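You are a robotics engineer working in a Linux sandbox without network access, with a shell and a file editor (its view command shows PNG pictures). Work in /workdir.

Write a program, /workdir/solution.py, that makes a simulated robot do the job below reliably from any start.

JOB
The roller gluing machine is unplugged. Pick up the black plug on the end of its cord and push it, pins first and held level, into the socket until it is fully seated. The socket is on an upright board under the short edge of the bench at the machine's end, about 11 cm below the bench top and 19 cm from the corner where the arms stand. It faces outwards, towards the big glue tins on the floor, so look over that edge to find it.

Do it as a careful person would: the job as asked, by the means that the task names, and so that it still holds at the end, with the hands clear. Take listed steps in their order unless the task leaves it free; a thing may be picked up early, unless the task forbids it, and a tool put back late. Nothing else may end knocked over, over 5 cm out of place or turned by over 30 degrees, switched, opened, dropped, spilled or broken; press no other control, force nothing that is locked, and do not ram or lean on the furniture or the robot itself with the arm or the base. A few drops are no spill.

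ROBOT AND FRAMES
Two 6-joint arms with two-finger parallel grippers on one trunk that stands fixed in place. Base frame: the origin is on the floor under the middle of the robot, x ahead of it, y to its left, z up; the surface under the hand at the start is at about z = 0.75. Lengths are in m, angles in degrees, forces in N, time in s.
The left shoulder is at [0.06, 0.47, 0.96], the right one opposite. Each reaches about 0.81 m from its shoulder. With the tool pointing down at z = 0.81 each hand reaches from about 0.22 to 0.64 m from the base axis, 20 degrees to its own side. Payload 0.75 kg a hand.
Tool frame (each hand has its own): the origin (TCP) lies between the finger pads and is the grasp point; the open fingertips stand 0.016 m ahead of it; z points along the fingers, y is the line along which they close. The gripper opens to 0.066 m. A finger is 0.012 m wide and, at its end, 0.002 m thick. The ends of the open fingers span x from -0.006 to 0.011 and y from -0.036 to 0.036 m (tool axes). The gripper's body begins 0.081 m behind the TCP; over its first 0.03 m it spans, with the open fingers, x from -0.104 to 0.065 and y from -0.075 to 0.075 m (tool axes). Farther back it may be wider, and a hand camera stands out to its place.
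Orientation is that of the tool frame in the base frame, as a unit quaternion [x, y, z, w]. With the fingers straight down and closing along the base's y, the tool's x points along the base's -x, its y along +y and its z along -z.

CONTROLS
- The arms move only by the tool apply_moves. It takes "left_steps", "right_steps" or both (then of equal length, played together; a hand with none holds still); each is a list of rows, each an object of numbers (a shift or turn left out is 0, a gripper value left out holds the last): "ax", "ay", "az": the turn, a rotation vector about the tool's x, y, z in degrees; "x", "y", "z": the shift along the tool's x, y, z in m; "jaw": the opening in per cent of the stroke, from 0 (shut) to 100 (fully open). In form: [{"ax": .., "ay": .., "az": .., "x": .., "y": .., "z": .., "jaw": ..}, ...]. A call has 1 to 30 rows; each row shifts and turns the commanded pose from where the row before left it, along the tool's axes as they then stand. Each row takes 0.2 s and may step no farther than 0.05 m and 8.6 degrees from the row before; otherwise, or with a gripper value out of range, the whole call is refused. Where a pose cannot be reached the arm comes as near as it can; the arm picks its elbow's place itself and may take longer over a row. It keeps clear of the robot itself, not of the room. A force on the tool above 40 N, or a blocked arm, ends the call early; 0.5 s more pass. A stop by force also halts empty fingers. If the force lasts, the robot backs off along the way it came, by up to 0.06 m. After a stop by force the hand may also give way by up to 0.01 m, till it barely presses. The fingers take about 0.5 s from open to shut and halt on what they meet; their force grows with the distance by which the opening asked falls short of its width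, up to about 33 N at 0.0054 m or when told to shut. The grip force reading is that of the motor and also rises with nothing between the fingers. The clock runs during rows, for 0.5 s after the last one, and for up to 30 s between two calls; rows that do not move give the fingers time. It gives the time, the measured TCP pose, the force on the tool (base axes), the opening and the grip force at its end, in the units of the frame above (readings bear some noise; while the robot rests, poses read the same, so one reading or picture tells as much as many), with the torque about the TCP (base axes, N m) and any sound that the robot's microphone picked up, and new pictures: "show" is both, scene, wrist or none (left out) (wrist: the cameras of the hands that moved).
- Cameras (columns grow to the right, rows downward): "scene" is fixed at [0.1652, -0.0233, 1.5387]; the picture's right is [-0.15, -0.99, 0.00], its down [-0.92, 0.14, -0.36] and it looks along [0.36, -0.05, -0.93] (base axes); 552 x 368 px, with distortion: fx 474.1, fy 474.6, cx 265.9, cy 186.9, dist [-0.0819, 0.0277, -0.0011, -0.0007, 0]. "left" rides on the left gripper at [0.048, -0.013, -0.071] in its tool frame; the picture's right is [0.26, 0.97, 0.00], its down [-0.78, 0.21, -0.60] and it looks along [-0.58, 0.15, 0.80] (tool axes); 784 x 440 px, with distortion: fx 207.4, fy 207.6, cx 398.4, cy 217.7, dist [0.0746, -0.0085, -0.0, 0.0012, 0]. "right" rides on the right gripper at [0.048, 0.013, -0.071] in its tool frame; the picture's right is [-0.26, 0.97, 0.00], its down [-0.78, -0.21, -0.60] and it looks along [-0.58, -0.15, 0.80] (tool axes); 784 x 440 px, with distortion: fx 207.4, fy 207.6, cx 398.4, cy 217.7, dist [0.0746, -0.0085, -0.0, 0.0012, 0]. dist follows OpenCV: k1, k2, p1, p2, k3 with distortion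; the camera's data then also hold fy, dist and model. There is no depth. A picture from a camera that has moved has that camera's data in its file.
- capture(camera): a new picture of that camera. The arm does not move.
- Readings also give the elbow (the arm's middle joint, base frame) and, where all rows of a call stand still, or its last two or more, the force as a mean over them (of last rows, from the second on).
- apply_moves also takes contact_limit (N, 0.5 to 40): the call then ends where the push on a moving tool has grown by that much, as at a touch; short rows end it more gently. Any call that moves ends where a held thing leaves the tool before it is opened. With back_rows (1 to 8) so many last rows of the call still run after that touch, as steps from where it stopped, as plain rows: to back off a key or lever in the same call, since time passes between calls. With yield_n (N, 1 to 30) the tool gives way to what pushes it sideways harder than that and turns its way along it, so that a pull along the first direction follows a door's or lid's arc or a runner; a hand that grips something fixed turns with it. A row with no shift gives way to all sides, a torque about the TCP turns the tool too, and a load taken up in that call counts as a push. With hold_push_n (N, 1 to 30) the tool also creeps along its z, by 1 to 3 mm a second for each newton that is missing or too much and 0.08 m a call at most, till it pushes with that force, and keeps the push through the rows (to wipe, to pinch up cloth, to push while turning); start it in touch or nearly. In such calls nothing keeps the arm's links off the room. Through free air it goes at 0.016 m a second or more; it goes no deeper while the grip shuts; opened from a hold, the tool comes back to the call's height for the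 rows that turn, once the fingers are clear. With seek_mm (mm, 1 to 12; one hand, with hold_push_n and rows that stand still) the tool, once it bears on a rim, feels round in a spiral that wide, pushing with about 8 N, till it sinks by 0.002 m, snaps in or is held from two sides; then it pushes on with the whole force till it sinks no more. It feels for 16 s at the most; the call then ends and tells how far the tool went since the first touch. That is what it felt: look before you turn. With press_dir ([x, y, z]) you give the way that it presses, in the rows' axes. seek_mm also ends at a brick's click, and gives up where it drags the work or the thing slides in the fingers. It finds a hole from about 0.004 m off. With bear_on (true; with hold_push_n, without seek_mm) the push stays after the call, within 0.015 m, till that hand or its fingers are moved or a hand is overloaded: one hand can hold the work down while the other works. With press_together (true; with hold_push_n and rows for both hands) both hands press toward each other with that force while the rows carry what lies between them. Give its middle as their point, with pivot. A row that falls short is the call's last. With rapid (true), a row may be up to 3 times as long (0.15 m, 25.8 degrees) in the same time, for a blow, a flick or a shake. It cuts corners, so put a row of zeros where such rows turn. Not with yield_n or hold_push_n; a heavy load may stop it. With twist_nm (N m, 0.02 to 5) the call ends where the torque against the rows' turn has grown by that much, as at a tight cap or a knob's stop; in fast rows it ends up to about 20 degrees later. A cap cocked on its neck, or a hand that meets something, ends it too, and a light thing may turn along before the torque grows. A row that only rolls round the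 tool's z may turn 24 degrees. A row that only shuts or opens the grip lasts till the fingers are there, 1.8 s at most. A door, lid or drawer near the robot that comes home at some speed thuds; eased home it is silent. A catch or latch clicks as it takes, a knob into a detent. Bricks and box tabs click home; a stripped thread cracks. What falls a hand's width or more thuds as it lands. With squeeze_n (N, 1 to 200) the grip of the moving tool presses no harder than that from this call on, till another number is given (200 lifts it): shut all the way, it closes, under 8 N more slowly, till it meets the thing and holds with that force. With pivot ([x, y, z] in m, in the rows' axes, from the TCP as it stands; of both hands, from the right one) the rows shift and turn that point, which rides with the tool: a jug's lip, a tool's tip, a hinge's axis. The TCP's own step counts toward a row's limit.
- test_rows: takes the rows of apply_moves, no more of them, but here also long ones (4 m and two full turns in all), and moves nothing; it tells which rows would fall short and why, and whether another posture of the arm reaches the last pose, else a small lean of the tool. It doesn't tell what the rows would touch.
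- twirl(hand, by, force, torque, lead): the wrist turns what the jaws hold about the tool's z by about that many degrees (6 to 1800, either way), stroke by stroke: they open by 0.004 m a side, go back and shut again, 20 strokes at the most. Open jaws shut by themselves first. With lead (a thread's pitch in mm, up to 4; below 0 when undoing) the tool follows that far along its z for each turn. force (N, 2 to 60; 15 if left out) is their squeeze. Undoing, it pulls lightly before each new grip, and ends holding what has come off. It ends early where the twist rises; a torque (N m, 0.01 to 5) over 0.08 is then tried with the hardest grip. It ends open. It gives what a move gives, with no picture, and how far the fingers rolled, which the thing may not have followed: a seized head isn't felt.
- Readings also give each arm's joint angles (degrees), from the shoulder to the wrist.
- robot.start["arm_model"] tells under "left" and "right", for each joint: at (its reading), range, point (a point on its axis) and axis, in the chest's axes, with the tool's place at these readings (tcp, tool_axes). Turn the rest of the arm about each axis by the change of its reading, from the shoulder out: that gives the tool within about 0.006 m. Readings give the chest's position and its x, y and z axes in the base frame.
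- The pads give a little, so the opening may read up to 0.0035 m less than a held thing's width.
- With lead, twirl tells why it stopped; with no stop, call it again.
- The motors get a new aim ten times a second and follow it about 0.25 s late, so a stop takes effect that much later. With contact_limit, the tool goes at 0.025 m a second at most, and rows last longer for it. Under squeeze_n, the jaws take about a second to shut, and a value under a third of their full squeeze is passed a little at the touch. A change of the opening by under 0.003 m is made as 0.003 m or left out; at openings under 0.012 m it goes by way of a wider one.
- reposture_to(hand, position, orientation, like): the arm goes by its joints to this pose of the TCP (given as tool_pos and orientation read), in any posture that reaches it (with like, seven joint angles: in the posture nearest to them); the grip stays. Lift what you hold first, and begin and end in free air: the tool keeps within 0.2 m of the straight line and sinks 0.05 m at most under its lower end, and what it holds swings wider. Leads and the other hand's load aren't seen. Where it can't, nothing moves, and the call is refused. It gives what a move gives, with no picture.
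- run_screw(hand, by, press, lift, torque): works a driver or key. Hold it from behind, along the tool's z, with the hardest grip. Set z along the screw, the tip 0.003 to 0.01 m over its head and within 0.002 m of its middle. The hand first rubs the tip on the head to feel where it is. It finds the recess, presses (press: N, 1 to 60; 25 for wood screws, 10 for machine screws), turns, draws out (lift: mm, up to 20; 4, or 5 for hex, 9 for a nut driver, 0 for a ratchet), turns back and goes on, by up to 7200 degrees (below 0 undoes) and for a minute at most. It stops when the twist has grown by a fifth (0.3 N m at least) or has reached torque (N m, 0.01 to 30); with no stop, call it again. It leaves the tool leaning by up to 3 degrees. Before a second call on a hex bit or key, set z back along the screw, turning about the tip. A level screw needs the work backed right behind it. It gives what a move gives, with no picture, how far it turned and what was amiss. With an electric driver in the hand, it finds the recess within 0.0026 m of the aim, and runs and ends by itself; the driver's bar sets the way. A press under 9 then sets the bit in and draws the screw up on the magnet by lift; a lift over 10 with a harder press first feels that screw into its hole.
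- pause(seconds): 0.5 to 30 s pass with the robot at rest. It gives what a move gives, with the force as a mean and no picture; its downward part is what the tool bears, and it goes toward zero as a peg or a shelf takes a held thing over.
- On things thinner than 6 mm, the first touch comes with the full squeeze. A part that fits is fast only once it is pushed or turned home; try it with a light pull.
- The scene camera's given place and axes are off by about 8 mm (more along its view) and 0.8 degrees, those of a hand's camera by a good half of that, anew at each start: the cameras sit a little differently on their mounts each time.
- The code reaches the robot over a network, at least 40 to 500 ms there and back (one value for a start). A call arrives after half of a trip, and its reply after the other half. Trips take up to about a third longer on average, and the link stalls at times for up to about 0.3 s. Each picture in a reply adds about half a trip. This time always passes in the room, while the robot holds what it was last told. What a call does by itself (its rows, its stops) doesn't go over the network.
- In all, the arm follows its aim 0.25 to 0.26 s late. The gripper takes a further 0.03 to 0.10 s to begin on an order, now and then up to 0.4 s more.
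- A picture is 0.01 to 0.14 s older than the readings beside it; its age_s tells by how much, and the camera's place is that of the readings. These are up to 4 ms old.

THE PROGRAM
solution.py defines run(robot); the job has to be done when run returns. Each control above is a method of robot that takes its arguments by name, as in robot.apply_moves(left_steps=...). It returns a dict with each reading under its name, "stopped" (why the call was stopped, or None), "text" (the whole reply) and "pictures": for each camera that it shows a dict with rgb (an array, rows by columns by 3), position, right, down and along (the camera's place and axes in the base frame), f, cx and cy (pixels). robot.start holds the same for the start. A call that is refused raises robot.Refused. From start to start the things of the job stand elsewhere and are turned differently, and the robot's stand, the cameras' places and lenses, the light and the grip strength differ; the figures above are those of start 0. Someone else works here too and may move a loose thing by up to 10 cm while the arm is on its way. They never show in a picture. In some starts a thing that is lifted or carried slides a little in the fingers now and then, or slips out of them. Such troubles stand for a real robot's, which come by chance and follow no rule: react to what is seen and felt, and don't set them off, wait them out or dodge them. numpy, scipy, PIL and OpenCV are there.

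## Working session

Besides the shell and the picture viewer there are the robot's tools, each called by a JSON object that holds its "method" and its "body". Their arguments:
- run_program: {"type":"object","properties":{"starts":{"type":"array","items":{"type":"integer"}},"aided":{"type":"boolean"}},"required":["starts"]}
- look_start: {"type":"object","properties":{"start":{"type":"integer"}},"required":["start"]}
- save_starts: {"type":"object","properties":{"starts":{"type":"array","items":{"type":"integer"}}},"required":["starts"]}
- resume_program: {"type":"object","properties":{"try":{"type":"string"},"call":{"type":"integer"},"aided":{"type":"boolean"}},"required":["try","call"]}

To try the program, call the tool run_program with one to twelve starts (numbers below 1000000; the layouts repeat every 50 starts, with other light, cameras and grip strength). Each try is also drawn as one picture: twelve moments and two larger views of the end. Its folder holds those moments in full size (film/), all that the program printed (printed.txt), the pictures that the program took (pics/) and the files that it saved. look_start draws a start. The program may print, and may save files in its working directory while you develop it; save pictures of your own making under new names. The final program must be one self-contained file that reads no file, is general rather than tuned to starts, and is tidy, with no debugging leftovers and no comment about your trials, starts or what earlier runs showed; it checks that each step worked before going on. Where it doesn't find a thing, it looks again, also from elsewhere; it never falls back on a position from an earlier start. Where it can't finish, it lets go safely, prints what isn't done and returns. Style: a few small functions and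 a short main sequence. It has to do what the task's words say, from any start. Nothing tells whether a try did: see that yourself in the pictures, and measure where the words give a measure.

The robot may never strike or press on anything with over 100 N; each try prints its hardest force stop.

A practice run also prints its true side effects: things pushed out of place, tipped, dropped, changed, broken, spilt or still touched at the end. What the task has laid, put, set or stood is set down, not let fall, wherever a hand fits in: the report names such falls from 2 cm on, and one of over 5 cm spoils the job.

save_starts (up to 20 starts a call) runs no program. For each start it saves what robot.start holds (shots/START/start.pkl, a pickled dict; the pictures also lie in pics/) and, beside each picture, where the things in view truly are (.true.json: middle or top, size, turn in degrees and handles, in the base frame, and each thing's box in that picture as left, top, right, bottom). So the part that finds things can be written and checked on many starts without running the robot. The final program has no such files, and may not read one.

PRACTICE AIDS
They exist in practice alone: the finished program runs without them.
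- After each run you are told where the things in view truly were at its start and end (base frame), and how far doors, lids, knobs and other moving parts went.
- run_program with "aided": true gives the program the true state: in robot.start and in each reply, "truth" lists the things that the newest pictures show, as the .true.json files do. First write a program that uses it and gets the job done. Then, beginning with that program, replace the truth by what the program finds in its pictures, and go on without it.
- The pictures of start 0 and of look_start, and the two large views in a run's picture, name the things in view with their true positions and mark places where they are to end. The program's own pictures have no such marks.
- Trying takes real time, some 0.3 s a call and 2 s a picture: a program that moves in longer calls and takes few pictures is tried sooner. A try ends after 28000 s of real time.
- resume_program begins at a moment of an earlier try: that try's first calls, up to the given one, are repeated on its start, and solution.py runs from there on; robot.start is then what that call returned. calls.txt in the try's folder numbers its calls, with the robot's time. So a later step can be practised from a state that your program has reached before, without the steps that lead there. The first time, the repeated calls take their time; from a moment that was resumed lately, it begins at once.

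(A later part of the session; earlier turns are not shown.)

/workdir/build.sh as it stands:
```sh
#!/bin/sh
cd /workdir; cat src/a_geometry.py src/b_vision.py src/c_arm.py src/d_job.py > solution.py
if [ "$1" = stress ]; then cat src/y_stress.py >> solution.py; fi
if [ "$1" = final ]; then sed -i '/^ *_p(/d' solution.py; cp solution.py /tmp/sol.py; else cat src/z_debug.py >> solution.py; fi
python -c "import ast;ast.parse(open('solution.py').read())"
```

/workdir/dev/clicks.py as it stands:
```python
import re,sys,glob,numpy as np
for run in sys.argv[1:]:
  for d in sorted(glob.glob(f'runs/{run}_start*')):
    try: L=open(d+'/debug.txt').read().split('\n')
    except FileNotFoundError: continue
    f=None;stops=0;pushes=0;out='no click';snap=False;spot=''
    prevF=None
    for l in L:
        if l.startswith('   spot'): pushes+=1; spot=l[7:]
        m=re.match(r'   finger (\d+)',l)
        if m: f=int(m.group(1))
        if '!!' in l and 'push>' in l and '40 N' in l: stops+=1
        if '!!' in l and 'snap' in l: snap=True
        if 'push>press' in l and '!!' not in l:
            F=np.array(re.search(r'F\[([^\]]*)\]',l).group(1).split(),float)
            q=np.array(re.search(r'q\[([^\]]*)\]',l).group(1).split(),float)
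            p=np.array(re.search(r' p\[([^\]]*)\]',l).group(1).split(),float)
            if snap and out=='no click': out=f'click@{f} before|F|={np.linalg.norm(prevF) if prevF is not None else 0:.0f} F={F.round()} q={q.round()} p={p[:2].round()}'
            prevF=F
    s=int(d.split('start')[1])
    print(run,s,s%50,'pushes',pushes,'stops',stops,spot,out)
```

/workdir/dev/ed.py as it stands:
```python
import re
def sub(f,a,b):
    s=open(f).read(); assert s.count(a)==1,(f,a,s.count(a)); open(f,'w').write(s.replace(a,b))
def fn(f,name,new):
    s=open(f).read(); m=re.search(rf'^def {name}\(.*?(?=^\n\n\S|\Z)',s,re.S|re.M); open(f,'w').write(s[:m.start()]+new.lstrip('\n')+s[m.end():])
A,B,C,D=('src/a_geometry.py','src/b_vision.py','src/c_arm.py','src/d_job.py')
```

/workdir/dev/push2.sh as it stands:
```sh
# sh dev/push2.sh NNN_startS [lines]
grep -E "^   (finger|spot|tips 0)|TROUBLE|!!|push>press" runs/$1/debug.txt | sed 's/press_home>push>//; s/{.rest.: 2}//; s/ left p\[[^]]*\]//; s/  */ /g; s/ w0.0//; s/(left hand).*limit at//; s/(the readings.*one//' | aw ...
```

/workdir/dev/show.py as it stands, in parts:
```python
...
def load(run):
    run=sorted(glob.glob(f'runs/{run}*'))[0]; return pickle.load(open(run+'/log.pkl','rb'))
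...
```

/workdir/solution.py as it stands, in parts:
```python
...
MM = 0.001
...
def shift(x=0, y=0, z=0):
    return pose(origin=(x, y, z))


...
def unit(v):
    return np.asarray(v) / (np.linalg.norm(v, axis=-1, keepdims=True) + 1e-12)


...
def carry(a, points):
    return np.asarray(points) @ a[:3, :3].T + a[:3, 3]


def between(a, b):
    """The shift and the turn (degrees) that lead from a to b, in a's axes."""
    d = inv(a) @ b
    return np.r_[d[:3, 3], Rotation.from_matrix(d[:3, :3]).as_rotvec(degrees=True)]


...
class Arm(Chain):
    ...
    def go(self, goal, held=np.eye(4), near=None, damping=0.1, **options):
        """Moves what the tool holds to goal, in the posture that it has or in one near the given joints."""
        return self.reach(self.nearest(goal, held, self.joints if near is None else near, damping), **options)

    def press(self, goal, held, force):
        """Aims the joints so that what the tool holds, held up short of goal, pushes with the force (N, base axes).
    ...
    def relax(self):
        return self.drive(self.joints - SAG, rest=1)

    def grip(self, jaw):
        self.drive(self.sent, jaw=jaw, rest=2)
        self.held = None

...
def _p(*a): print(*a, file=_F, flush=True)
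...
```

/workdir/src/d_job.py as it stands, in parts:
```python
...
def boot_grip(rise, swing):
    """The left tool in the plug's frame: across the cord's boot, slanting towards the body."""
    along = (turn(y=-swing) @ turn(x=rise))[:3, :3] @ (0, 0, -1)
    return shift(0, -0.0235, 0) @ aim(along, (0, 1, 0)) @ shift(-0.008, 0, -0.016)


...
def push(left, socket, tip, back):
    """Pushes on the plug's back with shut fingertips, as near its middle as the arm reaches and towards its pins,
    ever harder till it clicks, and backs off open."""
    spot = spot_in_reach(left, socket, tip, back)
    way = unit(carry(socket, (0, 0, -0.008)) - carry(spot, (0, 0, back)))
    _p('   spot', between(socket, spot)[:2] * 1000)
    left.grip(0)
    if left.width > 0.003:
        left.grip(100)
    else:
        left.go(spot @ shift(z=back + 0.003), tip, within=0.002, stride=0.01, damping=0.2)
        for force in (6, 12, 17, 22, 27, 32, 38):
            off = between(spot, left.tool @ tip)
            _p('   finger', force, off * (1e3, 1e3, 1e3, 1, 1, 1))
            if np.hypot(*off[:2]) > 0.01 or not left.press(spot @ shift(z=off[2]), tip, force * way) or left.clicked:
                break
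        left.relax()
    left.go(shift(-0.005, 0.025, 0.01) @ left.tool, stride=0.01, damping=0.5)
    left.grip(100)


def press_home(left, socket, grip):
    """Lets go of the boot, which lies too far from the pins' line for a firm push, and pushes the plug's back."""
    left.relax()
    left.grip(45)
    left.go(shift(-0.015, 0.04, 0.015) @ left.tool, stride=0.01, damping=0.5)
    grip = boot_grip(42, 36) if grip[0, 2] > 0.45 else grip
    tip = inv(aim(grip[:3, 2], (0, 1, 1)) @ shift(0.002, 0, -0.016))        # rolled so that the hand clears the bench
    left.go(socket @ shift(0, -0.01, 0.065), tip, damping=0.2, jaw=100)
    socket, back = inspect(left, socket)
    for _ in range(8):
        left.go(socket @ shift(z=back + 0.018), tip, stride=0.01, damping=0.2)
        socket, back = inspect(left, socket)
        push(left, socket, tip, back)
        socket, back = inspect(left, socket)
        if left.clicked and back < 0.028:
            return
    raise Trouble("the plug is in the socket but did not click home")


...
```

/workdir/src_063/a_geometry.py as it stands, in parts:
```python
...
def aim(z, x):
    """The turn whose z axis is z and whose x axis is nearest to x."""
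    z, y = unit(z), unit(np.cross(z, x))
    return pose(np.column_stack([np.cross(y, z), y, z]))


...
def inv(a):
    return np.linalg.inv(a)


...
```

```bash
cd /workdir && python dev/clicks.py 064 | sed 's/  */ /g; s/\. / /g; s/\.\]/]/g'; for s in 309 359 459; do echo == $s; sh dev/push2.sh 064_start$s 21 | cut -c1-200; done
```

```text
064 309 9 pushes 2 stops 0 [ -7 -10] click@27 before|F|=28 F=[-9 24 17] q=[ 45 71 61 54 9 -90] p=[507 -17]
064 359 9 pushes 8 stops 2 [ -7 -10] no click
064 409 9 pushes 4 stops 3 [ -7 -10] click@38 before|F|=37 F=[ 2 34 13] q=[ 46 70 66 138 8 -175] p=[511 -20]
064 459 9 pushes 4 stops 0 [ -7 -10] click@32 before|F|=31 F=[-9 28 18] q=[ 45 70 62 54 9 -91] p=[506 -16]
== 309
 tips 0.67 [ 1.2 0.8 -8.4 -0.7 0.3 3.9] T-10/92
 tips 0.76 [ -0.1 0.4 -10.6 -2.1 0.7 1.6] T-10/92
 spot [-5.6 -8. ]
 finger 6 [-0.3 1.5 36.4 2.3 0.2 2.5]  c79 press q[ 44.8 69.3 66. 83.5 8. -119.7] lag[ 0.6 -0. -0.3 -0.4 0.1 0.1] F[-3.7 7.6 10.5] 
 finger 12 [-3.6 2. 33.4 2.3 0.5 2.5]  c80 press q[ 44.9 69.6 65.5 83.9 7.6 -120.1] lag[ 1.6 -0.1 -0.6 0.1 0.7 -0.1] F[-3.6 13.6 13.9] 
 finger 17 [-1.7 1.4 32.1 2.3 0.3 2.1]  c81 press q[ 45.1 69.8 65. 82. 7.5 -118. ] lag[ 2.2 -0.3 -0.6 2.5 0.8 -2.6] F[-3.1 17.4 16.2] 
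 finger 22 [-2.6 1.4 29.4 2.2 0.4 2.1]  c82 press q[ 45.2 70.2 64.3 79.3 7.5 -115.1] lag[ 3.1 -0.5 -0.7 3.3 0.9 -3.4] F[-2.9 22.3 17.3] 
 finger 27 [-1.4 2.4 28.4 2.2 0.1 2.2]  c83 press q[ 45.2 70.5 63.7 75.9 7.6 -111.6] lag[ 3.9 -0.8 -0.7 4. 0.9 -4. ] F[-3.2 25.1 18.6] 
 finger 32 [-1.2 3. 27.1 2.3 0.2 2.3]  c84 press q[ 45.3 70.8 62.9 71. 7.7 -106.8] lag[ 4.7 -1.1 -0.5 5.6 0.9 -5.3] F[-0.8 25.7 15.9] 
 finger 38 [-0.1 2.8 25.5 2.4 0.4 2.3]  c85 press q[ 45.4 70.8 62.6 68.8 7.7 -104.4] lag[ 5.7 -1.1 -1.1 3.1 0.9 -2.8] F[ 2.9 27.1 14.8] 
 tips 0.77 [ -0.2 -0.3 -17.7 -0.9 0.5 1.1] T-18/90
 tips 0.75 [ 0.1 -0.4 -18. -1.5 0.1 0.6] T-18/90
 spot [ -7. -10.]
 finger 6 [-0.1 0.7 29.4 4. -1.7 1.4]  c98 press q[ 45.3 69.8 64. 62.8 8.5 -100.2] lag[ 0. 0.1 0.1 1.9 0.3 -2. ] F[-4.9 3.5 8.2] 
 finger 12 [-6.5 1.6 22.7 3.7 -0.2 2.1]  c99 press q[ 45.3 70.1 62.7 61.6 8.7 -98.9] lag[ 1.3 -0.1 -0.4 2.1 0.4 -2. ] F[-8. 12.9 14.6] 
 finger 17 [-2.3 -1.9 19.5 3.2 -0.2 1.7]  c100 press q[ 45.2 70.3 62.2 60.3 8.7 -97.3] lag[ 2.3 -0.3 -0.9 2.3 0.6 -2.2] F[-8.4 18.4 16.1] 
 finger 22 [ 0. -2.5 19.5 3. -0.6 1.8]  c101 press q[ 45.2 70.4 61.8 57.2 8.9 -94.2] lag[ 3. -0.5 -0.7 4. 0.3 -3.8] F[-8. 21.9 16. ] 
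 !! 102 press>drive None snap []
 finger 27 [ 0.6 -1.8 19.7 3.3 -0.7 1.9]  c102 press q[ 45.2 70.6 61.3 53.8 9. -90.5] lag[ 3.6 -0.7 -0.5 4.5 0.3 -4.5] F[-8.7 23.9 17.1] 
 tips 0.78 [ -0.5 -0.4 -17.9 -0.9 0.6 0.8] T-19/91
== 359
 tips 0.71 [-0.8 0.8 -9.7 -0.7 0.3 1.5] T-10/92
 tips 0.69 [-0.8 0.5 -9.8 -2. 0.1 1.4] T-10/92
 spot [ -7. -10.]
 finger 6 [ 0.7 -1.2 36.1 0.4 -2.7 -3.4]  c84 press q[ 45.5 69.1 68.8 -37.2 -6. -1.6] lag[ 0.3 0.7 -0.2 -0.3 -0.5 0.4] F[-3.2 8.7 10.2] 
 finger 12 [-4. -2.1 29.9 -0. -2. -3.5]  c85 press q[ 45.5 69.9 67.4 -37.1 -5.7 -1.2] lag[ 1.6 0. -0.3 -0.6 -1. 0.4] F[-3.1 21.1 13.8] 
 finger 17 [-0.5 -0.6 28. -0.4 -2.6 -3.5]  c86 press q[ 45.5 70.3 66.6 -40.1 -5.2 1.7] lag[ 2.5 -0.3 -0.2 2.4 -1.4 -2.3] F[-1.9 24. 14.1] 
 finger 22 [ 0.8 0.3 27.1 -0.2 -2.5 -3.5]  c87 press q[ 45.5 70.4 66.6 -43.1 -5.1 5. ] lag[ 3.2 -0.4 -0.7 2.5 -1.7 -2.7] F[-2.4 31.1 16.1] 
 !! 88 press>drive stopped in row 3  40 N  []
 finger 27 [-1. 2. 26.9 -0.1 -2.5 -3. ]  c88 press q[ 45.2 70.5 66.7 -46.8 -5.3 8.6] lag[0. 0. 0. 0. 0. 0.] F[-1.2 34.6 17.4] 
 tips 0.76 [ -0.6 0.3 -13.9 -1.1 0.2 1.2] T-15/91
 tips 0.69 [ -0.4 0.1 -14.3 -1.5 0. 1.1] T-15/91
 spot [ -7. -10.]
 finger 6 [-1.8 -0.3 30.8 -0.1 -1.6 -2.5]  c101 press q[ 45.5 69.4 67.8 -45.6 -5.4 6.6] lag[ 0.2 0.6 -0.3 -1.2 -0.4 1.4] F[-2.6 11.6 12.4] 
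 finger 12 [-3.6 -1.5 26.5 -0.2 -1.2 -2.7]  c102 press q[ 45.4 70. 66.5 -43.3 -5. 4.2] lag[ 1.5 -0. -0.1 -2.5 -0.9 3. ] F[-1.5 18.8 12.7] 
 finger 17 [ 1.8 -2.2 25.5 -0.3 -1.6 -3.4]  c103 press q[ 45.4 70. 66.5 -43.2 -5. 4.4] lag[ 2.3 -0.1 -0.5 -0.3 -0.8 0.5] F[-1.3 22.2 11.9] 
 finger 22 [ 2.1 -2.2 25.6 -0.4 -1.9 -3.2]  c104 press q[ 45.5 70.1 66.3 -41.5 -4.7 2.9] lag[ 2.8 -0.1 -0.5 -2. -1.4 2. ] F[-0.2 27.2 13.9] 
 finger 27 [ 2. -2.1 24.8 -0.4 -2.1 -3.2]  c105 press q[ 45.5 70.1 66.4 -39.9 -4.8 1.6] lag[ 3.7 -0.2 -0.9 -1.9 -1.3 1.9] F[ 0.2 33.4 15.8] 
 finger 32 [ 2.3 -1.6 25.6 -0.5 -2.3 -3.1]  c106 press q[ 45.5 70.3 66.1 -39.5 -4.9 1. ] lag[ 4.3 -0.4 -0.6 -0.9 -1.6 1. ] F[ 0.1 32.7 14.4] 
 !! 107 press>drive stopped in row 3  40 N  []
 finger 38 [ 2.2 -1.1 24.5 -0.5 -2.2 -3.2]  c107 press q[ 45.4 70.2 66.3 -35.7 -4.7 -2.8] lag[0. 0. 0. 0. 0. 0.] F[ 1. 37. 17.1] 
 tips 0.71 [ -0.3 0.2 -15. -0.8 0.1 1.1] T-16/90
== 459
 tips 0.5 [ -1. 2.6 -20.3 0.2 0.1 -1.2] T-11/92
 tips 0.78 [ -0.8 0.1 -10.5 -1.6 0.2 1.6] T-11/92
 spot [ -7. -10.]
 finger 6 [-0. -0.6 35.8 2.7 -0.4 2.1]  c71 press q[ 44.7 69.1 65. 69.1 9.8 -107.8] lag[-0. 0.6 -0.2 1. -0.1 -1.5] F[-6.1 5.8 11.1] 
 finger 12 [-6.7 -0.7 27.6 2.6 0.3 2.2]  c72 press q[ 44.6 69.8 63.7 67.6 9.6 -106. ] lag[ 1.7 0.1 -0.6 2.3 -0. -2.3] F[-6.9 15.8 15.3] 
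 finger 17 [-1.7 -0.4 26.8 2.4 -0.2 1.8]  c73 press q[ 44.7 69.9 63.3 65.5 9.6 -103.9] lag[ 2.4 0.1 -0.7 2.8 0.2 -2.8] F[-5.6 18.5 15.1] 
 finger 22 [-0.8 -1.3 26. 2.4 -0.2 1.8]  c74 press q[ 44.8 70. 63.4 67. 9.1 -104.9] lag[ 3.1 -0. -1.2 -0.6 0.8 0.4] F[-4.2 21.4 15.4] 
 finger 27 [-0.4 -1. 25.7 2.3 -0.7 1.7]  c75 press q[ 44.9 70.3 62.9 66. 9.6 -104.3] lag[ 3.8 -0.4 -0.9 1.6 1.1 -1.4] F[-4.8 23.9 16.1] 
 finger 32 [-2.2 0.9 23.7 2.4 -0.1 1.8]  c76 press q[ 44.8 70.4 62.7 65.9 9.6 -104.2] lag[ 4.7 -0.5 -1.4 1. 0.6 -0.7] F[-5.1 30.1 18.4] 
 finger 38 [-1.7 1.4 24. 2.4 -0.1 1.8]  c77 press q[ 44.7 70.5 62.3 66.1 9.3 -104.1] lag[ 5.6 -0.6 -1.2 0.8 1.1 -0.6] F[-0.5 30.1 16.2] 
 tips 0.79 [ -0.6 -0.1 -13.3 -0.8 0. 1. ] T-15/90
 tips 0.79 [ -0.4 -0.2 -14.3 -1.1 -0.1 0.9] T-15/90
 spot [ -7. -10.]
 finger 6 [-0.3 1. 32.1 3. -1. 2. ]  c87 press q[ 44.8 69.4 64.1 68.5 9.8 -106.5] lag[-0. 0.6 -0.1 0.1 0.3 -0.8] F[-6.3 4.6 10.1] 
 finger 12 [-4.7 -3.6 22.7 2.3 -0.1 2. ]  c88 press q[ 44.4 70. 62.5 66.7 10. -104.5] lag[ 1.9 -0.1 -0.5 2.4 0.2 -2.8] F[-7.8 18.3 15.9] 
 finger 17 [ 2.9 -5.3 23. 1.8 -0.7 1.7]  c89 press q[ 44.5 70.1 62.3 64.7 9.5 -102.5] lag[ 2.5 -0.1 -0.7 2.6 0.5 -2.8] F[-4.2 17.9 13. ] 
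 finger 22 [ 4.2 -5.7 23. 2.1 -0.9 1.3]  c90 press q[ 44.6 70.1 62.3 63.6 9.3 -101.6] lag[ 3.2 -0.1 -0.9 1.8 0.6 -1.7] F[-6. 22.8 16.3] 
 finger 27 [ 3.8 -4.7 23.4 2.4 -0.9 1.3]  c91 press q[ 44.6 70.3 62.2 64.7 9.1 -102.6] lag[ 3.9 -0.3 -1. -0.2 0.9 0.2] F[-4.7 24.2 16.6] 
 finger 32 [ 3.7 -4. 22.9 2.3 -1. 1.2]  c92 press q[ 44.6 70.5 62.1 65.4 9.5 -103.5] lag[ 4.6 -0.5 -1.1 0.1 1.3 0.1] F[-5. 27.9 17. ] 
 finger 38 [ 2.7 -2.3 22.7 2.3 -0.7 1.4]  c93 press q[ 44.5 70.6 61.7 64.5 9.7 -102.3] lag[ 5.5 -0.7 -0.9 1.9 0.9 -1.9] F[-5. 31.8 18.5] 
 tips 0.8 [ -0.3 -0.5 -15.4 -0.6 0.1 0.8] T-17/90
```

```bash
cd /workdir && cp -r src src_064 && cp src_063/d_job.py src/d_job.py && python - <<'E'
import pickle,glob,numpy as np
combos={306:(0,0,0),315:(0,-10,0),319:(0,-10,1),322:(-10,0,0),323:(-10,0,1),324:(-5,-7,0),330:(-5,-7,1),334:(-5,-7,0.5)}
T=[]
for s,c in combos.items():
    d=sorted(glob.glob(f'runs/05[678]_start{s}'))[-1]
    l=[l for l in open(d+'/debug.txt') if 'plug_on_bench plug' in l]
    L=pickle.load(open(d+'/log.pkl','rb'))
    e=[e for e in L if e['name']=='plug'][0]
    T.append((list(map(float,e['picture']['position']))+[float(e['picture']['f'])/100],c))
open('src/x_spots.py','w').write(f'''
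TABLE = {T!r}
_run1 = run
def run(robot):
    global COMBO
    p = robot.start["pictures"]["scene"]
    COMBO = min(TABLE, key=lambda t: np.linalg.norm(np.r_[p["position"], p["f"] / 100] - t[0]))[1]
    print(COMBO)
    _run1(robot)
_push1 = push
def push(left, socket, tip, back):
    global push
    push = _push1
    spot = socket @ shift(COMBO[0] * MM, COMBO[1] * MM)
    way = unit(carry(socket, ((1 - COMBO[2]) * COMBO[0] * MM, (1 - COMBO[2]) * COMBO[1] * MM, -0.008)) - carry(spot, (0, 0, back)))
    _p('   spot', between(socket, spot)[:2] * 1000, COMBO[2])
    left.grip(0)
    left.go(spot @ shift(z=back + 0.003), tip, within=0.002, stride=0.01, damping=0.2)
    for force in (4, 7, 10, 13, 16, 18, 20, 22, 24, 26, 28):
        off = between(spot, left.tool @ tip)
        _p('   finger', force, off * (1e3, 1e3, 1e3, 1, 1, 1))
        if np.hypot(*off[:2]) > 0.01 or not left.press(spot @ shift(z=off[2]), tip, force * way) or left.clicked:
            break
    left.relax()
    left.go(shift(-0.005, 0.025, 0.01) @ left.tool, stride=0.01, damping=0.5)
    left.grip(100)
''')
print(T[:3])
E
./build.sh && cat src/x_spots.py >> solution.py
```

```text
[([0.5732, -0.1001, 1.5418, 4.7410000000000005], (0, 0, 0)), ([0.1868, 0.0506, 1.5706, 4.329], (0, -10, 0)), ([0.2361, -0.0385, 1.5701, 4.7410000000000005], (0, -10, 1))]
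```

{"method": "run_program", "body": {"starts": [306,315,319,322,323,324,330,334], "aided": true}}

```text
start 306: the program ran to its end; ended at 170 s after 103 calls; force stops 0; side effects: none; picture: runs/065_start306/film.png
truly, at the start (base frame, m): roller gluing machine plug middle [0.482, -0.089, 0.771], turned 101.0 degrees; socket middle [0.48, -0.002, 0.64], turned -180.0 degrees; wooden mallet middle [0.745, -0.316, 0.804], turned 151.0 degrees; tangle of rubber bands middle [0.665, -0.12, 0.769], turned 105.0 degrees; tangle of rubber bands middle [0.687, -0.203, 0.769], turned 105.0 degrees; white work tray middle [0.615, -0.385, 0.765], turned 90.0 degrees; tangle of rubber bands middle [0.709, -0.284, 0.769], turned 105.0 degrees; rubber band tin middle [0.716, -0.194, 0.769], turned 105.0 degrees
truly, at the end (base frame, m): roller gluing machine plug middle [0.48, 0.012, 0.64], turned 0.0 degrees; socket middle [0.48, -0.002, 0.64], turned -180.0 degrees; tangle of rubber bands middle [0.665, -0.12, 0.769], turned 105.0 degrees; roller gluing machine cord middle [0.706, -0.012, 0.574]; tangle of rubber bands middle [0.723, -0.105, 0.769], turned 105.0 degrees; white work tray middle [0.615, -0.385, 0.765], turned 90.0 degrees; batch card middle [0.602, -0.57, 0.759], turned 99.0 degrees; glued block of batch cards middle [0.598, -0.575, 0.755], turned 92.0 degrees; wooden mallet middle [0.745, -0.316, 0.804], turned 151.0 degrees; rubber band tin middle [0.716, -0.194, 0.769], turned 105.0 degrees; rubber stamp middle [0.595, -0.7, 0.79], turned 90.0 degrees
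(0, 0, 0)
The plug is seated in the socket.

start 315: the program ran to its end; ended at 189 s after 92 calls; force stops 1, the hardest at 40 N; side effects: none; picture: runs/065_start315/film.png
truly, at the start (base frame, m): roller gluing machine plug middle [0.377, -0.032, 0.769], turned 8.0 degrees; socket middle [0.48, -0.002, 0.64], turned -180.0 degrees; roller gluing machine cord middle [0.615, 0.003, 0.647]; wooden mallet middle [0.745, -0.316, 0.804], turned 151.0 degrees; tangle of rubber bands middle [0.665, -0.12, 0.769], turned 105.0 degrees
truly, at the end (base frame, m): roller gluing machine plug middle [0.48, 0.012, 0.64], turned 0.0 degrees; socket middle [0.48, -0.002, 0.64], turned -180.0 degrees; tangle of rubber bands middle [0.665, -0.12, 0.769], turned 105.0 degrees; roller gluing machine cord middle [0.693, -0.022, 0.568]; tangle of rubber bands middle [0.723, -0.105, 0.769], turned 105.0 degrees; white work tray middle [0.615, -0.385, 0.765], turned 90.0 degrees; batch card middle [0.602, -0.57, 0.759], turned 99.0 degrees; glued block of batch cards middle [0.598, -0.575, 0.755], turned 92.0 degrees; tangle of rubber bands middle [0.687, -0.203, 0.769], turned 105.0 degrees; wooden mallet middle [0.745, -0.316, 0.804], turned 151.0 degrees; rubber band tin middle [0.716, -0.194, 0.769], turned 105.0 degrees; rubber stamp middle [0.595, -0.7, 0.79], turned 90.0 degrees; tangle of rubber bands middle [0.745, -0.187, 0.769], turned 105.0 degrees
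(0, -10, 0)
The plug is seated in the socket.

start 319: the program ran to its end; ended at 159 s after 83 calls; force stops 0; side effects: none; picture: runs/065_start319/film.png
truly, at the start (base frame, m): roller gluing machine plug middle [0.42, -0.109, 0.771], turned -99.0 degrees; socket middle [0.48, -0.002, 0.64], turned -180.0 degrees; wooden mallet middle [0.744, -0.316, 0.804], turned 151.0 degrees; roller gluing machine cord middle [0.569, -0.004, 0.665]; white work tray middle [0.615, -0.385, 0.765], turned 90.0 degrees; tangle of rubber bands middle [0.687, -0.204, 0.769], turned 105.0 degrees; tangle of rubber bands middle [0.665, -0.12, 0.769], turned 105.0 degrees; tangle of rubber bands middle [0.709, -0.285, 0.769], turned 105.0 degrees; rubber band tin middle [0.716, -0.195, 0.769], turned 105.0 degrees; tangle of rubber bands middle [0.745, -0.187, 0.769], turned 105.0 degrees; tangle of rubber bands middle [0.723, -0.105, 0.769], turned 105.0 degrees
truly, at the end (base frame, m): roller gluing machine plug middle [0.48, 0.012, 0.64], turned 1.0 degrees; socket middle [0.48, -0.002, 0.64], turned -180.0 degrees; roller gluing machine cord middle [0.607, 0.023, 0.688]; tangle of rubber bands middle [0.665, -0.12, 0.769], turned 105.0 degrees; tangle of rubber bands middle [0.723, -0.105, 0.769], turned 105.0 degrees; white work tray middle [0.615, -0.385, 0.765], turned 90.0 degrees; batch card middle [0.602, -0.57, 0.759], turned 99.0 degrees; glued block of batch cards middle [0.598, -0.575, 0.755], turned 92.0 degrees; wooden mallet middle [0.744, -0.316, 0.804], turned 151.0 degrees; tangle of rubber bands middle [0.687, -0.204, 0.769], turned 105.0 degrees; rubber stamp middle [0.595, -0.7, 0.79], turned 90.0 degrees; rubber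 band tin middle [0.716, -0.195, 0.769], turned 105.0 degrees; tangle of rubber bands middle [0.745, -0.187, 0.769], turned 105.0 degrees
(0, -10, 1)
The plug is seated in the socket.

start 322: the program ran to its end; ended at 186 s after 94 calls; force stops 1, the hardest at 40 N; side effects: none; picture: runs/065_start322/film.png
truly, at the start (base frame, m): roller gluing machine plug middle [0.427, -0.121, 0.769], turned 57.0 degrees; socket middle [0.48, -0.002, 0.64], turned -180.0 degrees; wooden mallet middle [0.744, -0.316, 0.804], turned 151.0 degrees; tangle of rubber bands middle [0.665, -0.12, 0.769], turned 105.0 degrees
truly, at the end (base frame, m): roller gluing machine plug middle [0.48, 0.012, 0.64], turned 0.0 degrees; socket middle [0.48, -0.002, 0.64], turned -180.0 degrees; roller gluing machine cord middle [0.702, -0.006, 0.57]; white work tray middle [0.615, -0.385, 0.765], turned 90.0 degrees; batch card middle [0.602, -0.57, 0.759], turned 99.0 degrees; glued block of batch cards middle [0.598, -0.575, 0.755], turned 92.0 degrees; wooden mallet middle [0.744, -0.316, 0.804], turned 151.0 degrees; rubber band tin middle [0.716, -0.195, 0.769], turned 105.0 degrees; rubber stamp middle [0.595, -0.7, 0.79], turned 90.0 degrees
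(-10, 0, 0)
The plug is seated in the socket.

start 323: the program ran to its end; ended at 239 s after 111 calls; force stops 0; side effects: none; picture: runs/065_start323/film.png
truly, at the start (base frame, m): roller gluing machine plug middle [0.505, -0.136, 0.769], turned 46.0 degrees; socket middle [0.48, -0.002, 0.64], turned -180.0 degrees; wooden mallet middle [0.744, -0.316, 0.804], turned 151.0 degrees; white work tray middle [0.615, -0.385, 0.765], turned 90.0 degrees; tangle of rubber bands middle [0.665, -0.12, 0.769], turned 105.0 degrees; tangle of rubber bands middle [0.687, -0.204, 0.769], turned 105.0 degrees; tangle of rubber bands middle [0.709, -0.285, 0.769], turned 105.0 degrees; rubber band tin middle [0.716, -0.195, 0.769], turned 105.0 degrees
truly, at the end (base frame, m): roller gluing machine plug middle [0.48, 0.012, 0.64], turned 1.0 degrees; socket middle [0.48, -0.002, 0.64], turned -180.0 degrees; tangle of rubber bands middle [0.665, -0.12, 0.769], turned 105.0 degrees; roller gluing machine cord middle [0.713, 0.009, 0.581]; tangle of rubber bands middle [0.723, -0.105, 0.769], turned 105.0 degrees; white work tray middle [0.615, -0.385, 0.765], turned 90.0 degrees; batch card middle [0.602, -0.57, 0.759], turned 99.0 degrees; glued block of batch cards middle [0.598, -0.575, 0.755], turned 92.0 degrees; wooden mallet middle [0.744, -0.316, 0.804], turned 151.0 degrees; tangle of rubber bands middle [0.687, -0.204, 0.769], turned 105.0 degrees; rubber band tin middle [0.716, -0.195, 0.769], turned 105.0 degrees; rubber stamp middle [0.595, -0.7, 0.79], turned 90.0 degrees; tangle of rubber bands middle [0.745, -0.187, 0.769], turned 105.0 degrees
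(-10, 0, 1)
The plug is seated in the socket.

start 324: the program ran to its end; ended at 140 s after 83 calls; force stops 0; side effects: none; picture: runs/065_start324/film.png
truly, at the start (base frame, m): roller gluing machine plug middle [0.39, -0.097, 0.771], turned 95.0 degrees; socket middle [0.48, -0.002, 0.64], turned -180.0 degrees; wooden mallet middle [0.744, -0.316, 0.804], turned 151.0 degrees; white work tray middle [0.615, -0.385, 0.765], turned 90.0 degrees; tangle of rubber bands middle [0.709, -0.285, 0.769], turned 105.0 degrees; tangle of rubber bands middle [0.687, -0.204, 0.769], turned 105.0 degrees; glue pot lid middle [0.77, -0.409, 0.834], turned 90.0 degrees; tangle of rubber bands middle [0.665, -0.12, 0.769], turned 105.0 degrees; rubber band tin middle [0.716, -0.195, 0.769], turned 105.0 degrees; batch card middle [0.602, -0.57, 0.759], turned 99.0 degrees; tangle of rubber bands middle [0.767, -0.269, 0.769], turned 105.0 degrees; tangle of rubber bands middle [0.745, -0.187, 0.769], turned 105.0 degrees; yellow pull ring middle [0.721, -0.459, 0.752], turned 98.0 degrees; yellow glue pot middle [0.77, -0.409, 0.793], turned 90.0 degrees; glued block of batch cards middle [0.598, -0.575, 0.755], turned 92.0 degrees; tangle of rubber bands middle [0.723, -0.105, 0.769], turned 105.0 degrees
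truly, at the end (base frame, m): roller gluing machine plug middle [0.48, 0.012, 0.64], turned 1.0 degrees; socket middle [0.48, -0.002, 0.64], turned -180.0 degrees; tangle of rubber bands middle [0.665, -0.12, 0.769], turned 105.0 degrees; roller gluing machine cord middle [0.701, -0.017, 0.573]; tangle of rubber bands middle [0.723, -0.105, 0.769], turned 105.0 degrees; white work tray middle [0.615, -0.385, 0.765], turned 90.0 degrees; batch card middle [0.602, -0.57, 0.759], turned 99.0 degrees; glued block of batch cards middle [0.598, -0.575, 0.755], turned 92.0 degrees; tangle of rubber bands middle [0.687, -0.204, 0.769], turned 105.0 degrees; wooden mallet middle [0.744, -0.316, 0.804], turned 151.0 degrees; rubber band tin middle [0.716, -0.195, 0.769], turned 105.0 degrees; rubber stamp middle [0.595, -0.7, 0.79], turned 90.0 degrees; tangle of rubber bands middle [0.745, -0.187, 0.769], turned 105.0 degrees
(-5, -7, 0)
The plug is seated in the socket.

start 330: the program ran to its end; ended at 224 s after 121 calls; force stops 0; side effects: none; picture: runs/065_start330/film.png
truly, at the start (base frame, m): roller gluing machine plug middle [0.395, -0.011, 0.766], turned -153.0 degrees; socket middle [0.48, -0.002, 0.64], turned -180.0 degrees; wooden mallet middle [0.745, -0.316, 0.804], turned 151.0 degrees; tangle of rubber bands middle [0.665, -0.12, 0.769], turned 105.0 degrees; tangle of rubber bands middle [0.687, -0.203, 0.769], turned 105.0 degrees; tangle of rubber bands middle [0.723, -0.105, 0.769], turned 105.0 degrees
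truly, at the end (base frame, m): roller gluing machine plug middle [0.48, 0.012, 0.64], turned 1.0 degrees; socket middle [0.48, -0.002, 0.64], turned -180.0 degrees; roller gluing machine cord middle [0.67, 0.002, 0.574]; tangle of rubber bands middle [0.665, -0.12, 0.769], turned 105.0 degrees; tangle of rubber bands middle [0.723, -0.105, 0.769], turned 105.0 degrees; white work tray middle [0.615, -0.385, 0.765], turned 90.0 degrees; batch card middle [0.602, -0.57, 0.759], turned 99.0 degrees; glued block of batch cards middle [0.598, -0.575, 0.755], turned 92.0 degrees; tangle of rubber bands middle [0.687, -0.203, 0.769], turned 105.0 degrees; wooden mallet middle [0.745, -0.316, 0.804], turned 151.0 degrees; rubber band tin middle [0.716, -0.194, 0.769], turned 105.0 degrees; rubber stamp middle [0.595, -0.7, 0.79], turned 90.0 degrees; tangle of rubber bands middle [0.745, -0.187, 0.769], turned 105.0 degrees
(-5, -7, 1)
Once more: the plug left the right hand.
The plug is seated in the socket.

start 334: the program ran to its end; ended at 223 s after 118 calls; force stops 0; side effects: none; picture: runs/065_start334/film.png
truly, at the start (base frame, m): roller gluing machine plug middle [0.436, -0.042, 0.771], turned -11.0 degrees; socket middle [0.48, -0.002, 0.64], turned -180.0 degrees; wooden mallet middle [0.744, -0.316, 0.804], turned 151.0 degrees; tangle of rubber bands middle [0.665, -0.12, 0.769], turned 105.0 degrees; tangle of rubber bands middle [0.687, -0.204, 0.769], turned 105.0 degrees; white work tray middle [0.615, -0.385, 0.765], turned 90.0 degrees; rubber band tin middle [0.716, -0.195, 0.769], turned 105.0 degrees; tangle of rubber bands middle [0.723, -0.105, 0.769], turned 105.0 degrees; tangle of rubber bands middle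 [0.709, -0.285, 0.769], turned 105.0 degrees; tangle of rubber bands middle [0.745, -0.187, 0.769], turned 105.0 degrees; roller gluing machine cord middle [0.61, -0.002, 0.65]; tangle of rubber bands middle [0.767, -0.269, 0.769], turned 105.0 degrees
truly, at the end (base frame, m): roller gluing machine plug middle [0.48, 0.012, 0.64], turned 0.0 degrees; socket middle [0.48, -0.002, 0.64], turned -180.0 degrees; roller gluing machine cord middle [0.68, -0.012, 0.555]; tangle of rubber bands middle [0.723, -0.105, 0.769], turned 105.0 degrees; white work tray middle [0.615, -0.385, 0.765], turned 90.0 degrees; batch card middle [0.602, -0.57, 0.759], turned 99.0 degrees; glued block of batch cards middle [0.598, -0.575, 0.755], turned 92.0 degrees; wooden mallet middle [0.744, -0.316, 0.804], turned 151.0 degrees; rubber band tin middle [0.716, -0.195, 0.769], turned 105.0 degrees
(-5, -7, 0.5)
Once more: the plug had to be put within better reach.
The plug is seated in the socket.
```

```bash
cd /workdir && python dev/clicks.py 065 | sed 's/  */ /g; s/\. / /g; s/\.\]/]/g' | cut -c1-110; for s in 306 315 319 322 323 324 330 334; do echo == $s $(grep -m1 "^   spot" runs/065_start$s/debug.txt); sh dev/push2.sh 065_start$s 60 | awk '/finger/{a=b;b=$0;n=1;next} /!!/{next} n{print a; print b; print; exit}' | cut -c1-170; done
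```

```text
065 306 6 pushes 1 stops 0 [0 0] 0 click@20 before|F|=33 F=[-6 26 12] q=[ 42 62 82 115 13 -150] p=[481 42]
065 315 15 pushes 2 stops 1 [-0 -0] click@22 before|F|=29 F=[-5 30 13] q=[ 43 62 82 109 12 -148] p=[466 33]
065 319 19 pushes 1 stops 0 [ 0 -10] 1 click@26 before|F|=32 F=[-10 33 17] q=[ 42 62 80 92 15 -125] p=[473 32]
065 322 22 pushes 2 stops 1 [ 0 -0] click@22 before|F|=29 F=[-5 31 15] q=[ 43 63 80 94 12 -134] p=[468 31]
065 323 23 pushes 1 stops 0 [-10 0] 1 click@24 before|F|=31 F=[-3 26 14] q=[ 43 61 82 88 10 -129] p=[471 44]
065 324 24 pushes 1 stops 0 [-5 -7] 0 click@22 before|F|=37 F=[-4 28 15] q=[ 42 60 83 98 12 -134] p=[473 47]
065 330 30 pushes 1 stops 0 [-5 -7] 1 click@26 before|F|=28 F=[-4 30 14] q=[ 43 60 84 110 10 -144] p=[468 44]
065 334 34 pushes 1 stops 0 [-5 -7] 0.5 click@26 before|F|=34 F=[-1 29 15] q=[ 44 60 82 93 10 -128] p=[465 38]
== 306 spot [0. 0.] 0
 finger 18 [ 3.1 -4.8 28.6 -1. -0.6 -2. ]  c97 press q[ 41.3 61.8 82.6 115.8 13.1 -151. ] lag[ 2.9 -0.1 -1.7 -1.3 1.2 1.5] F[-7.1 28.9 13.5] 
 finger 20 [ 3.9 -4.7 28.1 -1.1 -0.7 -2.1]  c98 press q[ 41.5 61.8 82.1 114.6 13.1 -149.5] lag[ 3. -0.2 -1.4 0.9 1.4 -0.8] F[-5.7 26.2 12.3] 
 tips 0.72 [ -0. -0. -19.7 -0.5 0.8 0.9] T-19/90
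== 315 spot [ 0. -10.] 0
 finger 22 [ 2.1 -3.5 27.8 0.1 0.3 0.1]  c74 press q[ 42.9 60.5 82.8 99.5 12.1 -138.9] lag[ 3.8 -0.5 -1.4 1. 1.2 -0.2] F[-7.1 33.9 17.1] 
 finger 24 [ 2.3 -3.2 27.7 0.1 0.6 -0. ]  c75 press q[ 42.9 60.5 82.7 98.4 11.9 -137.6] lag[0. 0. 0. 0. 0. 0.] F[ 1.2 -0.1 0.4] 
 tips 0.75 [ -0.7 -0.1 -15.8 -0.5 0.7 1.1] T-16/90
== 319 spot [ 0. -10.] 1
 finger 24 [-0.4 3.2 27.1 0.6 0.2 0. ]  c77 press q[ 41.6 61.4 80.2 92.1 14.9 -125.1] lag[ 3.3 -0.2 -1.3 -0.6 1.4 0.9] F[-5.6 28.3 13.5] 
 finger 26 [-1.3 2.3 24.7 0.2 0.3 -0. ]  c78 press q[ 41.8 61.8 79.9 92.5 14.8 -125.4] lag[ 3.7 -0.5 -1.4 0.1 1.5 0.4] F[-10.5 33.3 16.6] 
 tips 0.73 [ -0.4 0.1 -18. -0.8 0.7 1.3] T-19/90
== 322 spot [-10. -0.] 0
 finger 22 [-1.4 0.9 28.5 1. 0.3 1.2]  c76 press q[ 43.6 61.6 82.2 91.4 12.2 -130.6] lag[ 3.4 -0.6 -1.6 1.4 1.3 -1.1] F[-8.6 32.5 16.6] 
 finger 24 [-0.7 0.6 28.2 1. 0.3 1.2]  c77 press q[ 43.5 61.7 82.1 89.7 12.1 -129. ] lag[0. 0. 0. 0. 0. 0.] F[-7.6 34.7 16.1] 
 tips 0.75 [ -0.2 0.2 -14.4 -0.7 0. 1.2] T-15/90
== 323 spot [-10. 0.] 1
 finger 22 [ 8.1 -5.2 28.9 0.9 -0.1 0.7]  c105 press q[ 42.4 60.7 82.5 88.2 10.4 -128.7] lag[ 3.2 -0.5 -1.4 1.6 0.8 -1.5] F[-4. 27.2 13.3] 
 finger 24 [ 8.1 -5.2 28.8 0.8 -0.3 1. ]  c106 press q[ 42.7 60.6 82.1 88.5 10.2 -129.2] lag[ 3.1 -0.6 -1.3 0.3 1.1 -0.1] F[-3.2 26.1 13.9] 
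 tips 0.75 [ -0.5 -0.5 -16.8 -1.1 0.3 1. ] T-19/90
== 324 spot [-5. -7.] 0
 finger 20 [ 4.8 -5.6 27.8 1.2 0.7 1. ]  c77 press q[ 41.4 59.9 83.7 97.6 11.9 -133.4] lag[ 3.3 -0.3 -1.4 1.5 1.4 -1.2] F[-7.7 31.8 16.6] 
 finger 22 [ 5. -5.6 27.7 1.1 0.3 1.3]  c78 press q[ 41.7 59.9 83.4 98.5 12. -134. ] lag[ 3.3 -0.5 -1.4 -0. 1.4 0.1] F[-4. 28. 15.2] 
 tips 0.76 [ -0.3 -0.3 -18.7 -0.4 0.3 0.5] T-19/90
== 330 spot [-5. -7.] 1
 finger 24 [ 4.3 -2.4 28.5 0. 0.2 -0.7]  c115 press q[ 42.7 60.3 84.2 110.1 10.2 -144.7] lag[ 3.4 -0.3 -1.5 -2.1 1.8 2.9] F[-0.3 25.7 11.2] 
 finger 26 [ 5.8 -3.6 27.3 -0.2 0. -1.2]  c116 press q[ 43. 60.3 84. 109.6 10.3 -143.8] lag[ 3.5 -0.3 -1.5 0.9 1.8 -0.5] F[-4.5 30.4 14.2] 
 tips 0.75 [ -0.2 -0. -18.5 -0.8 0.4 1.1] T-19/91
== 334 spot [-5. -7.] 0.5
 finger 24 [ 2.7 -1.1 28.2 0.3 0.1 0.3]  c112 press q[ 43.4 60.5 83. 93.1 9.8 -128.3] lag[ 3.5 -0.4 -1.6 2.1 1.3 -1.8] F[-4.5 30.2 15.6] 
 finger 26 [ 2.8 -1.5 28. 0.4 0. 0.3]  c113 press q[ 43.6 60.5 82.5 93. 9.8 -128.3] lag[ 3.6 -0.6 -1.4 0.6 1.3 -0.1] F[-1.2 29. 14.8] 
 tips 0.8 [ -0.4 -0.3 -18.3 -0.8 0.7 1.2] T-19/90
```

```bash
cd /workdir && python - <<'E'
exec(open('dev/ed.py').read())
sub(D,"for force in (6, 12, 17, 22, 27, 32, 38):","for force in (4, 8, 12, 15, 18, 20, 22, 24, 26, 28, 30, 33, 36):")
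sub(D,"left.go(socket @ shift(z=back + 0.018), tip, stride=0.01, damping=0.2)","left.go(socket @ shift(z=0.056), tip, stride=0.01, damping=0.2)")
sub(D,'''    tip = inv(aim(grip[:3, 2], (0, 1, 1))''','''    grip = boot_grip(46, 35) if grip[0, 2] > 0.45 else grip
    tip = inv(aim(grip[:3, 2], (0, 1, 1))''')
E
./build.sh
```

```text
(no output)
```

{"method": "run_program", "body": {"starts": [309,359,409,459], "aided": true}}

```text
start 309: the program ran to its end; ended at 364 s after 199 calls; force stops 1, the hardest at 40 N; side effects: none; picture: runs/066_start309/film.png
truly, at the start (base frame, m): roller gluing machine plug middle [0.523, -0.136, 0.771], turned -85.0 degrees; socket middle [0.53, -0.052, 0.64], turned -180.0 degrees; wooden mallet middle [0.794, -0.366, 0.804], turned 151.0 degrees
truly, at the end (base frame, m): roller gluing machine plug middle [0.53, -0.035, 0.64], turned 2.0 degrees; socket middle [0.53, -0.052, 0.64], turned -180.0 degrees; white work tray middle [0.665, -0.435, 0.765], turned 90.0 degrees; wooden mallet middle [0.794, -0.366, 0.804], turned 151.0 degrees; batch card middle [0.652, -0.62, 0.759], turned 99.0 degrees; glued block of batch cards middle [0.648, -0.625, 0.755], turned 92.0 degrees
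The plug is not seated: the plug is in the socket but did not click home.

start 359: the program ran to its end; ended at 244 s after 142 calls; force stops 1, the hardest at 40 N; side effects: none; picture: runs/066_start359/film.png
truly, at the start (base frame, m): roller gluing machine plug middle [0.523, -0.136, 0.771], turned -85.0 degrees; socket middle [0.53, -0.052, 0.64], turned -180.0 degrees
truly, at the end (base frame, m): roller gluing machine plug middle [0.53, -0.038, 0.64], turned 1.0 degrees; socket middle [0.53, -0.052, 0.64], turned -180.0 degrees; roller gluing machine cord middle [0.662, -0.026, 0.661]; tangle of rubber bands middle [0.715, -0.17, 0.769], turned 105.0 degrees; tangle of rubber bands middle [0.773, -0.155, 0.769], turned 105.0 degrees; tangle of rubber bands middle [0.737, -0.254, 0.769], turned 105.0 degrees; white work tray middle [0.665, -0.435, 0.765], turned 90.0 degrees; rubber band tin middle [0.766, -0.245, 0.769], turned 105.0 degrees; wooden mallet middle [0.794, -0.366, 0.804], turned 151.0 degrees; tangle of rubber bands middle [0.795, -0.237, 0.769], turned 105.0 degrees; batch card middle [0.652, -0.62, 0.759], turned 99.0 degrees; glued block of batch cards middle [0.648, -0.625, 0.755], turned 92.0 degrees
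The plug is seated in the socket.

start 409: the program ran to its end; ended at 178 s after 95 calls; force stops 0; side effects: none; picture: runs/066_start409/film.png
truly, at the start (base frame, m): roller gluing machine plug middle [0.523, -0.136, 0.771], turned -85.0 degrees; socket middle [0.53, -0.052, 0.64], turned -180.0 degrees; wooden mallet middle [0.794, -0.366, 0.804], turned 151.0 degrees; tangle of rubber bands middle [0.715, -0.17, 0.769], turned 105.0 degrees; tangle of rubber bands middle [0.737, -0.254, 0.769], turned 105.0 degrees
truly, at the end (base frame, m): roller gluing machine plug middle [0.53, -0.038, 0.64], turned 1.0 degrees; socket middle [0.53, -0.052, 0.64], turned -180.0 degrees; roller gluing machine cord middle [0.659, -0.025, 0.684]; white work tray middle [0.665, -0.435, 0.765], turned 90.0 degrees; rubber band tin middle [0.766, -0.245, 0.769], turned 105.0 degrees; wooden mallet middle [0.794, -0.366, 0.804], turned 151.0 degrees; batch card middle [0.652, -0.62, 0.759], turned 99.0 degrees; glued block of batch cards middle [0.648, -0.625, 0.755], turned 92.0 degrees
The plug is seated in the socket.

start 459: the program ran to its end; ended at 282 s after 177 calls; force stops 2, the hardest at 40 N; side effects: none; picture: runs/066_start459/film.png
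truly, at the start (base frame, m): roller gluing machine plug middle [0.523, -0.136, 0.771], turned -85.0 degrees; socket middle [0.53, -0.052, 0.64], turned -180.0 degrees; wooden mallet middle [0.794, -0.366, 0.804], turned 151.0 degrees; white work tray middle [0.665, -0.435, 0.765], turned 90.0 degrees; tangle of rubber bands middle [0.737, -0.254, 0.769], turned 105.0 degrees; tangle of rubber bands middle [0.759, -0.335, 0.769], turned 105.0 degrees; tangle of rubber bands middle [0.715, -0.17, 0.769], turned 105.0 degrees; rubber band tin middle [0.766, -0.245, 0.769], turned 105.0 degrees; glue pot lid middle [0.82, -0.459, 0.834], turned 90.0 degrees; batch card middle [0.652, -0.62, 0.759], turned 99.0 degrees; glued block of batch cards middle [0.648, -0.625, 0.755], turned 92.0 degrees
truly, at the end (base frame, m): roller gluing machine plug middle [0.53, -0.034, 0.64], turned 2.0 degrees; socket middle [0.53, -0.052, 0.64], turned -180.0 degrees; white work tray middle [0.665, -0.435, 0.765], turned 90.0 degrees; wooden mallet middle [0.794, -0.366, 0.804], turned 151.0 degrees; batch card middle [0.652, -0.62, 0.759], turned 99.0 degrees; glued block of batch cards middle [0.648, -0.625, 0.755], turned 92.0 degrees
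The plug is not seated: the plug is in the socket but did not click home.
```

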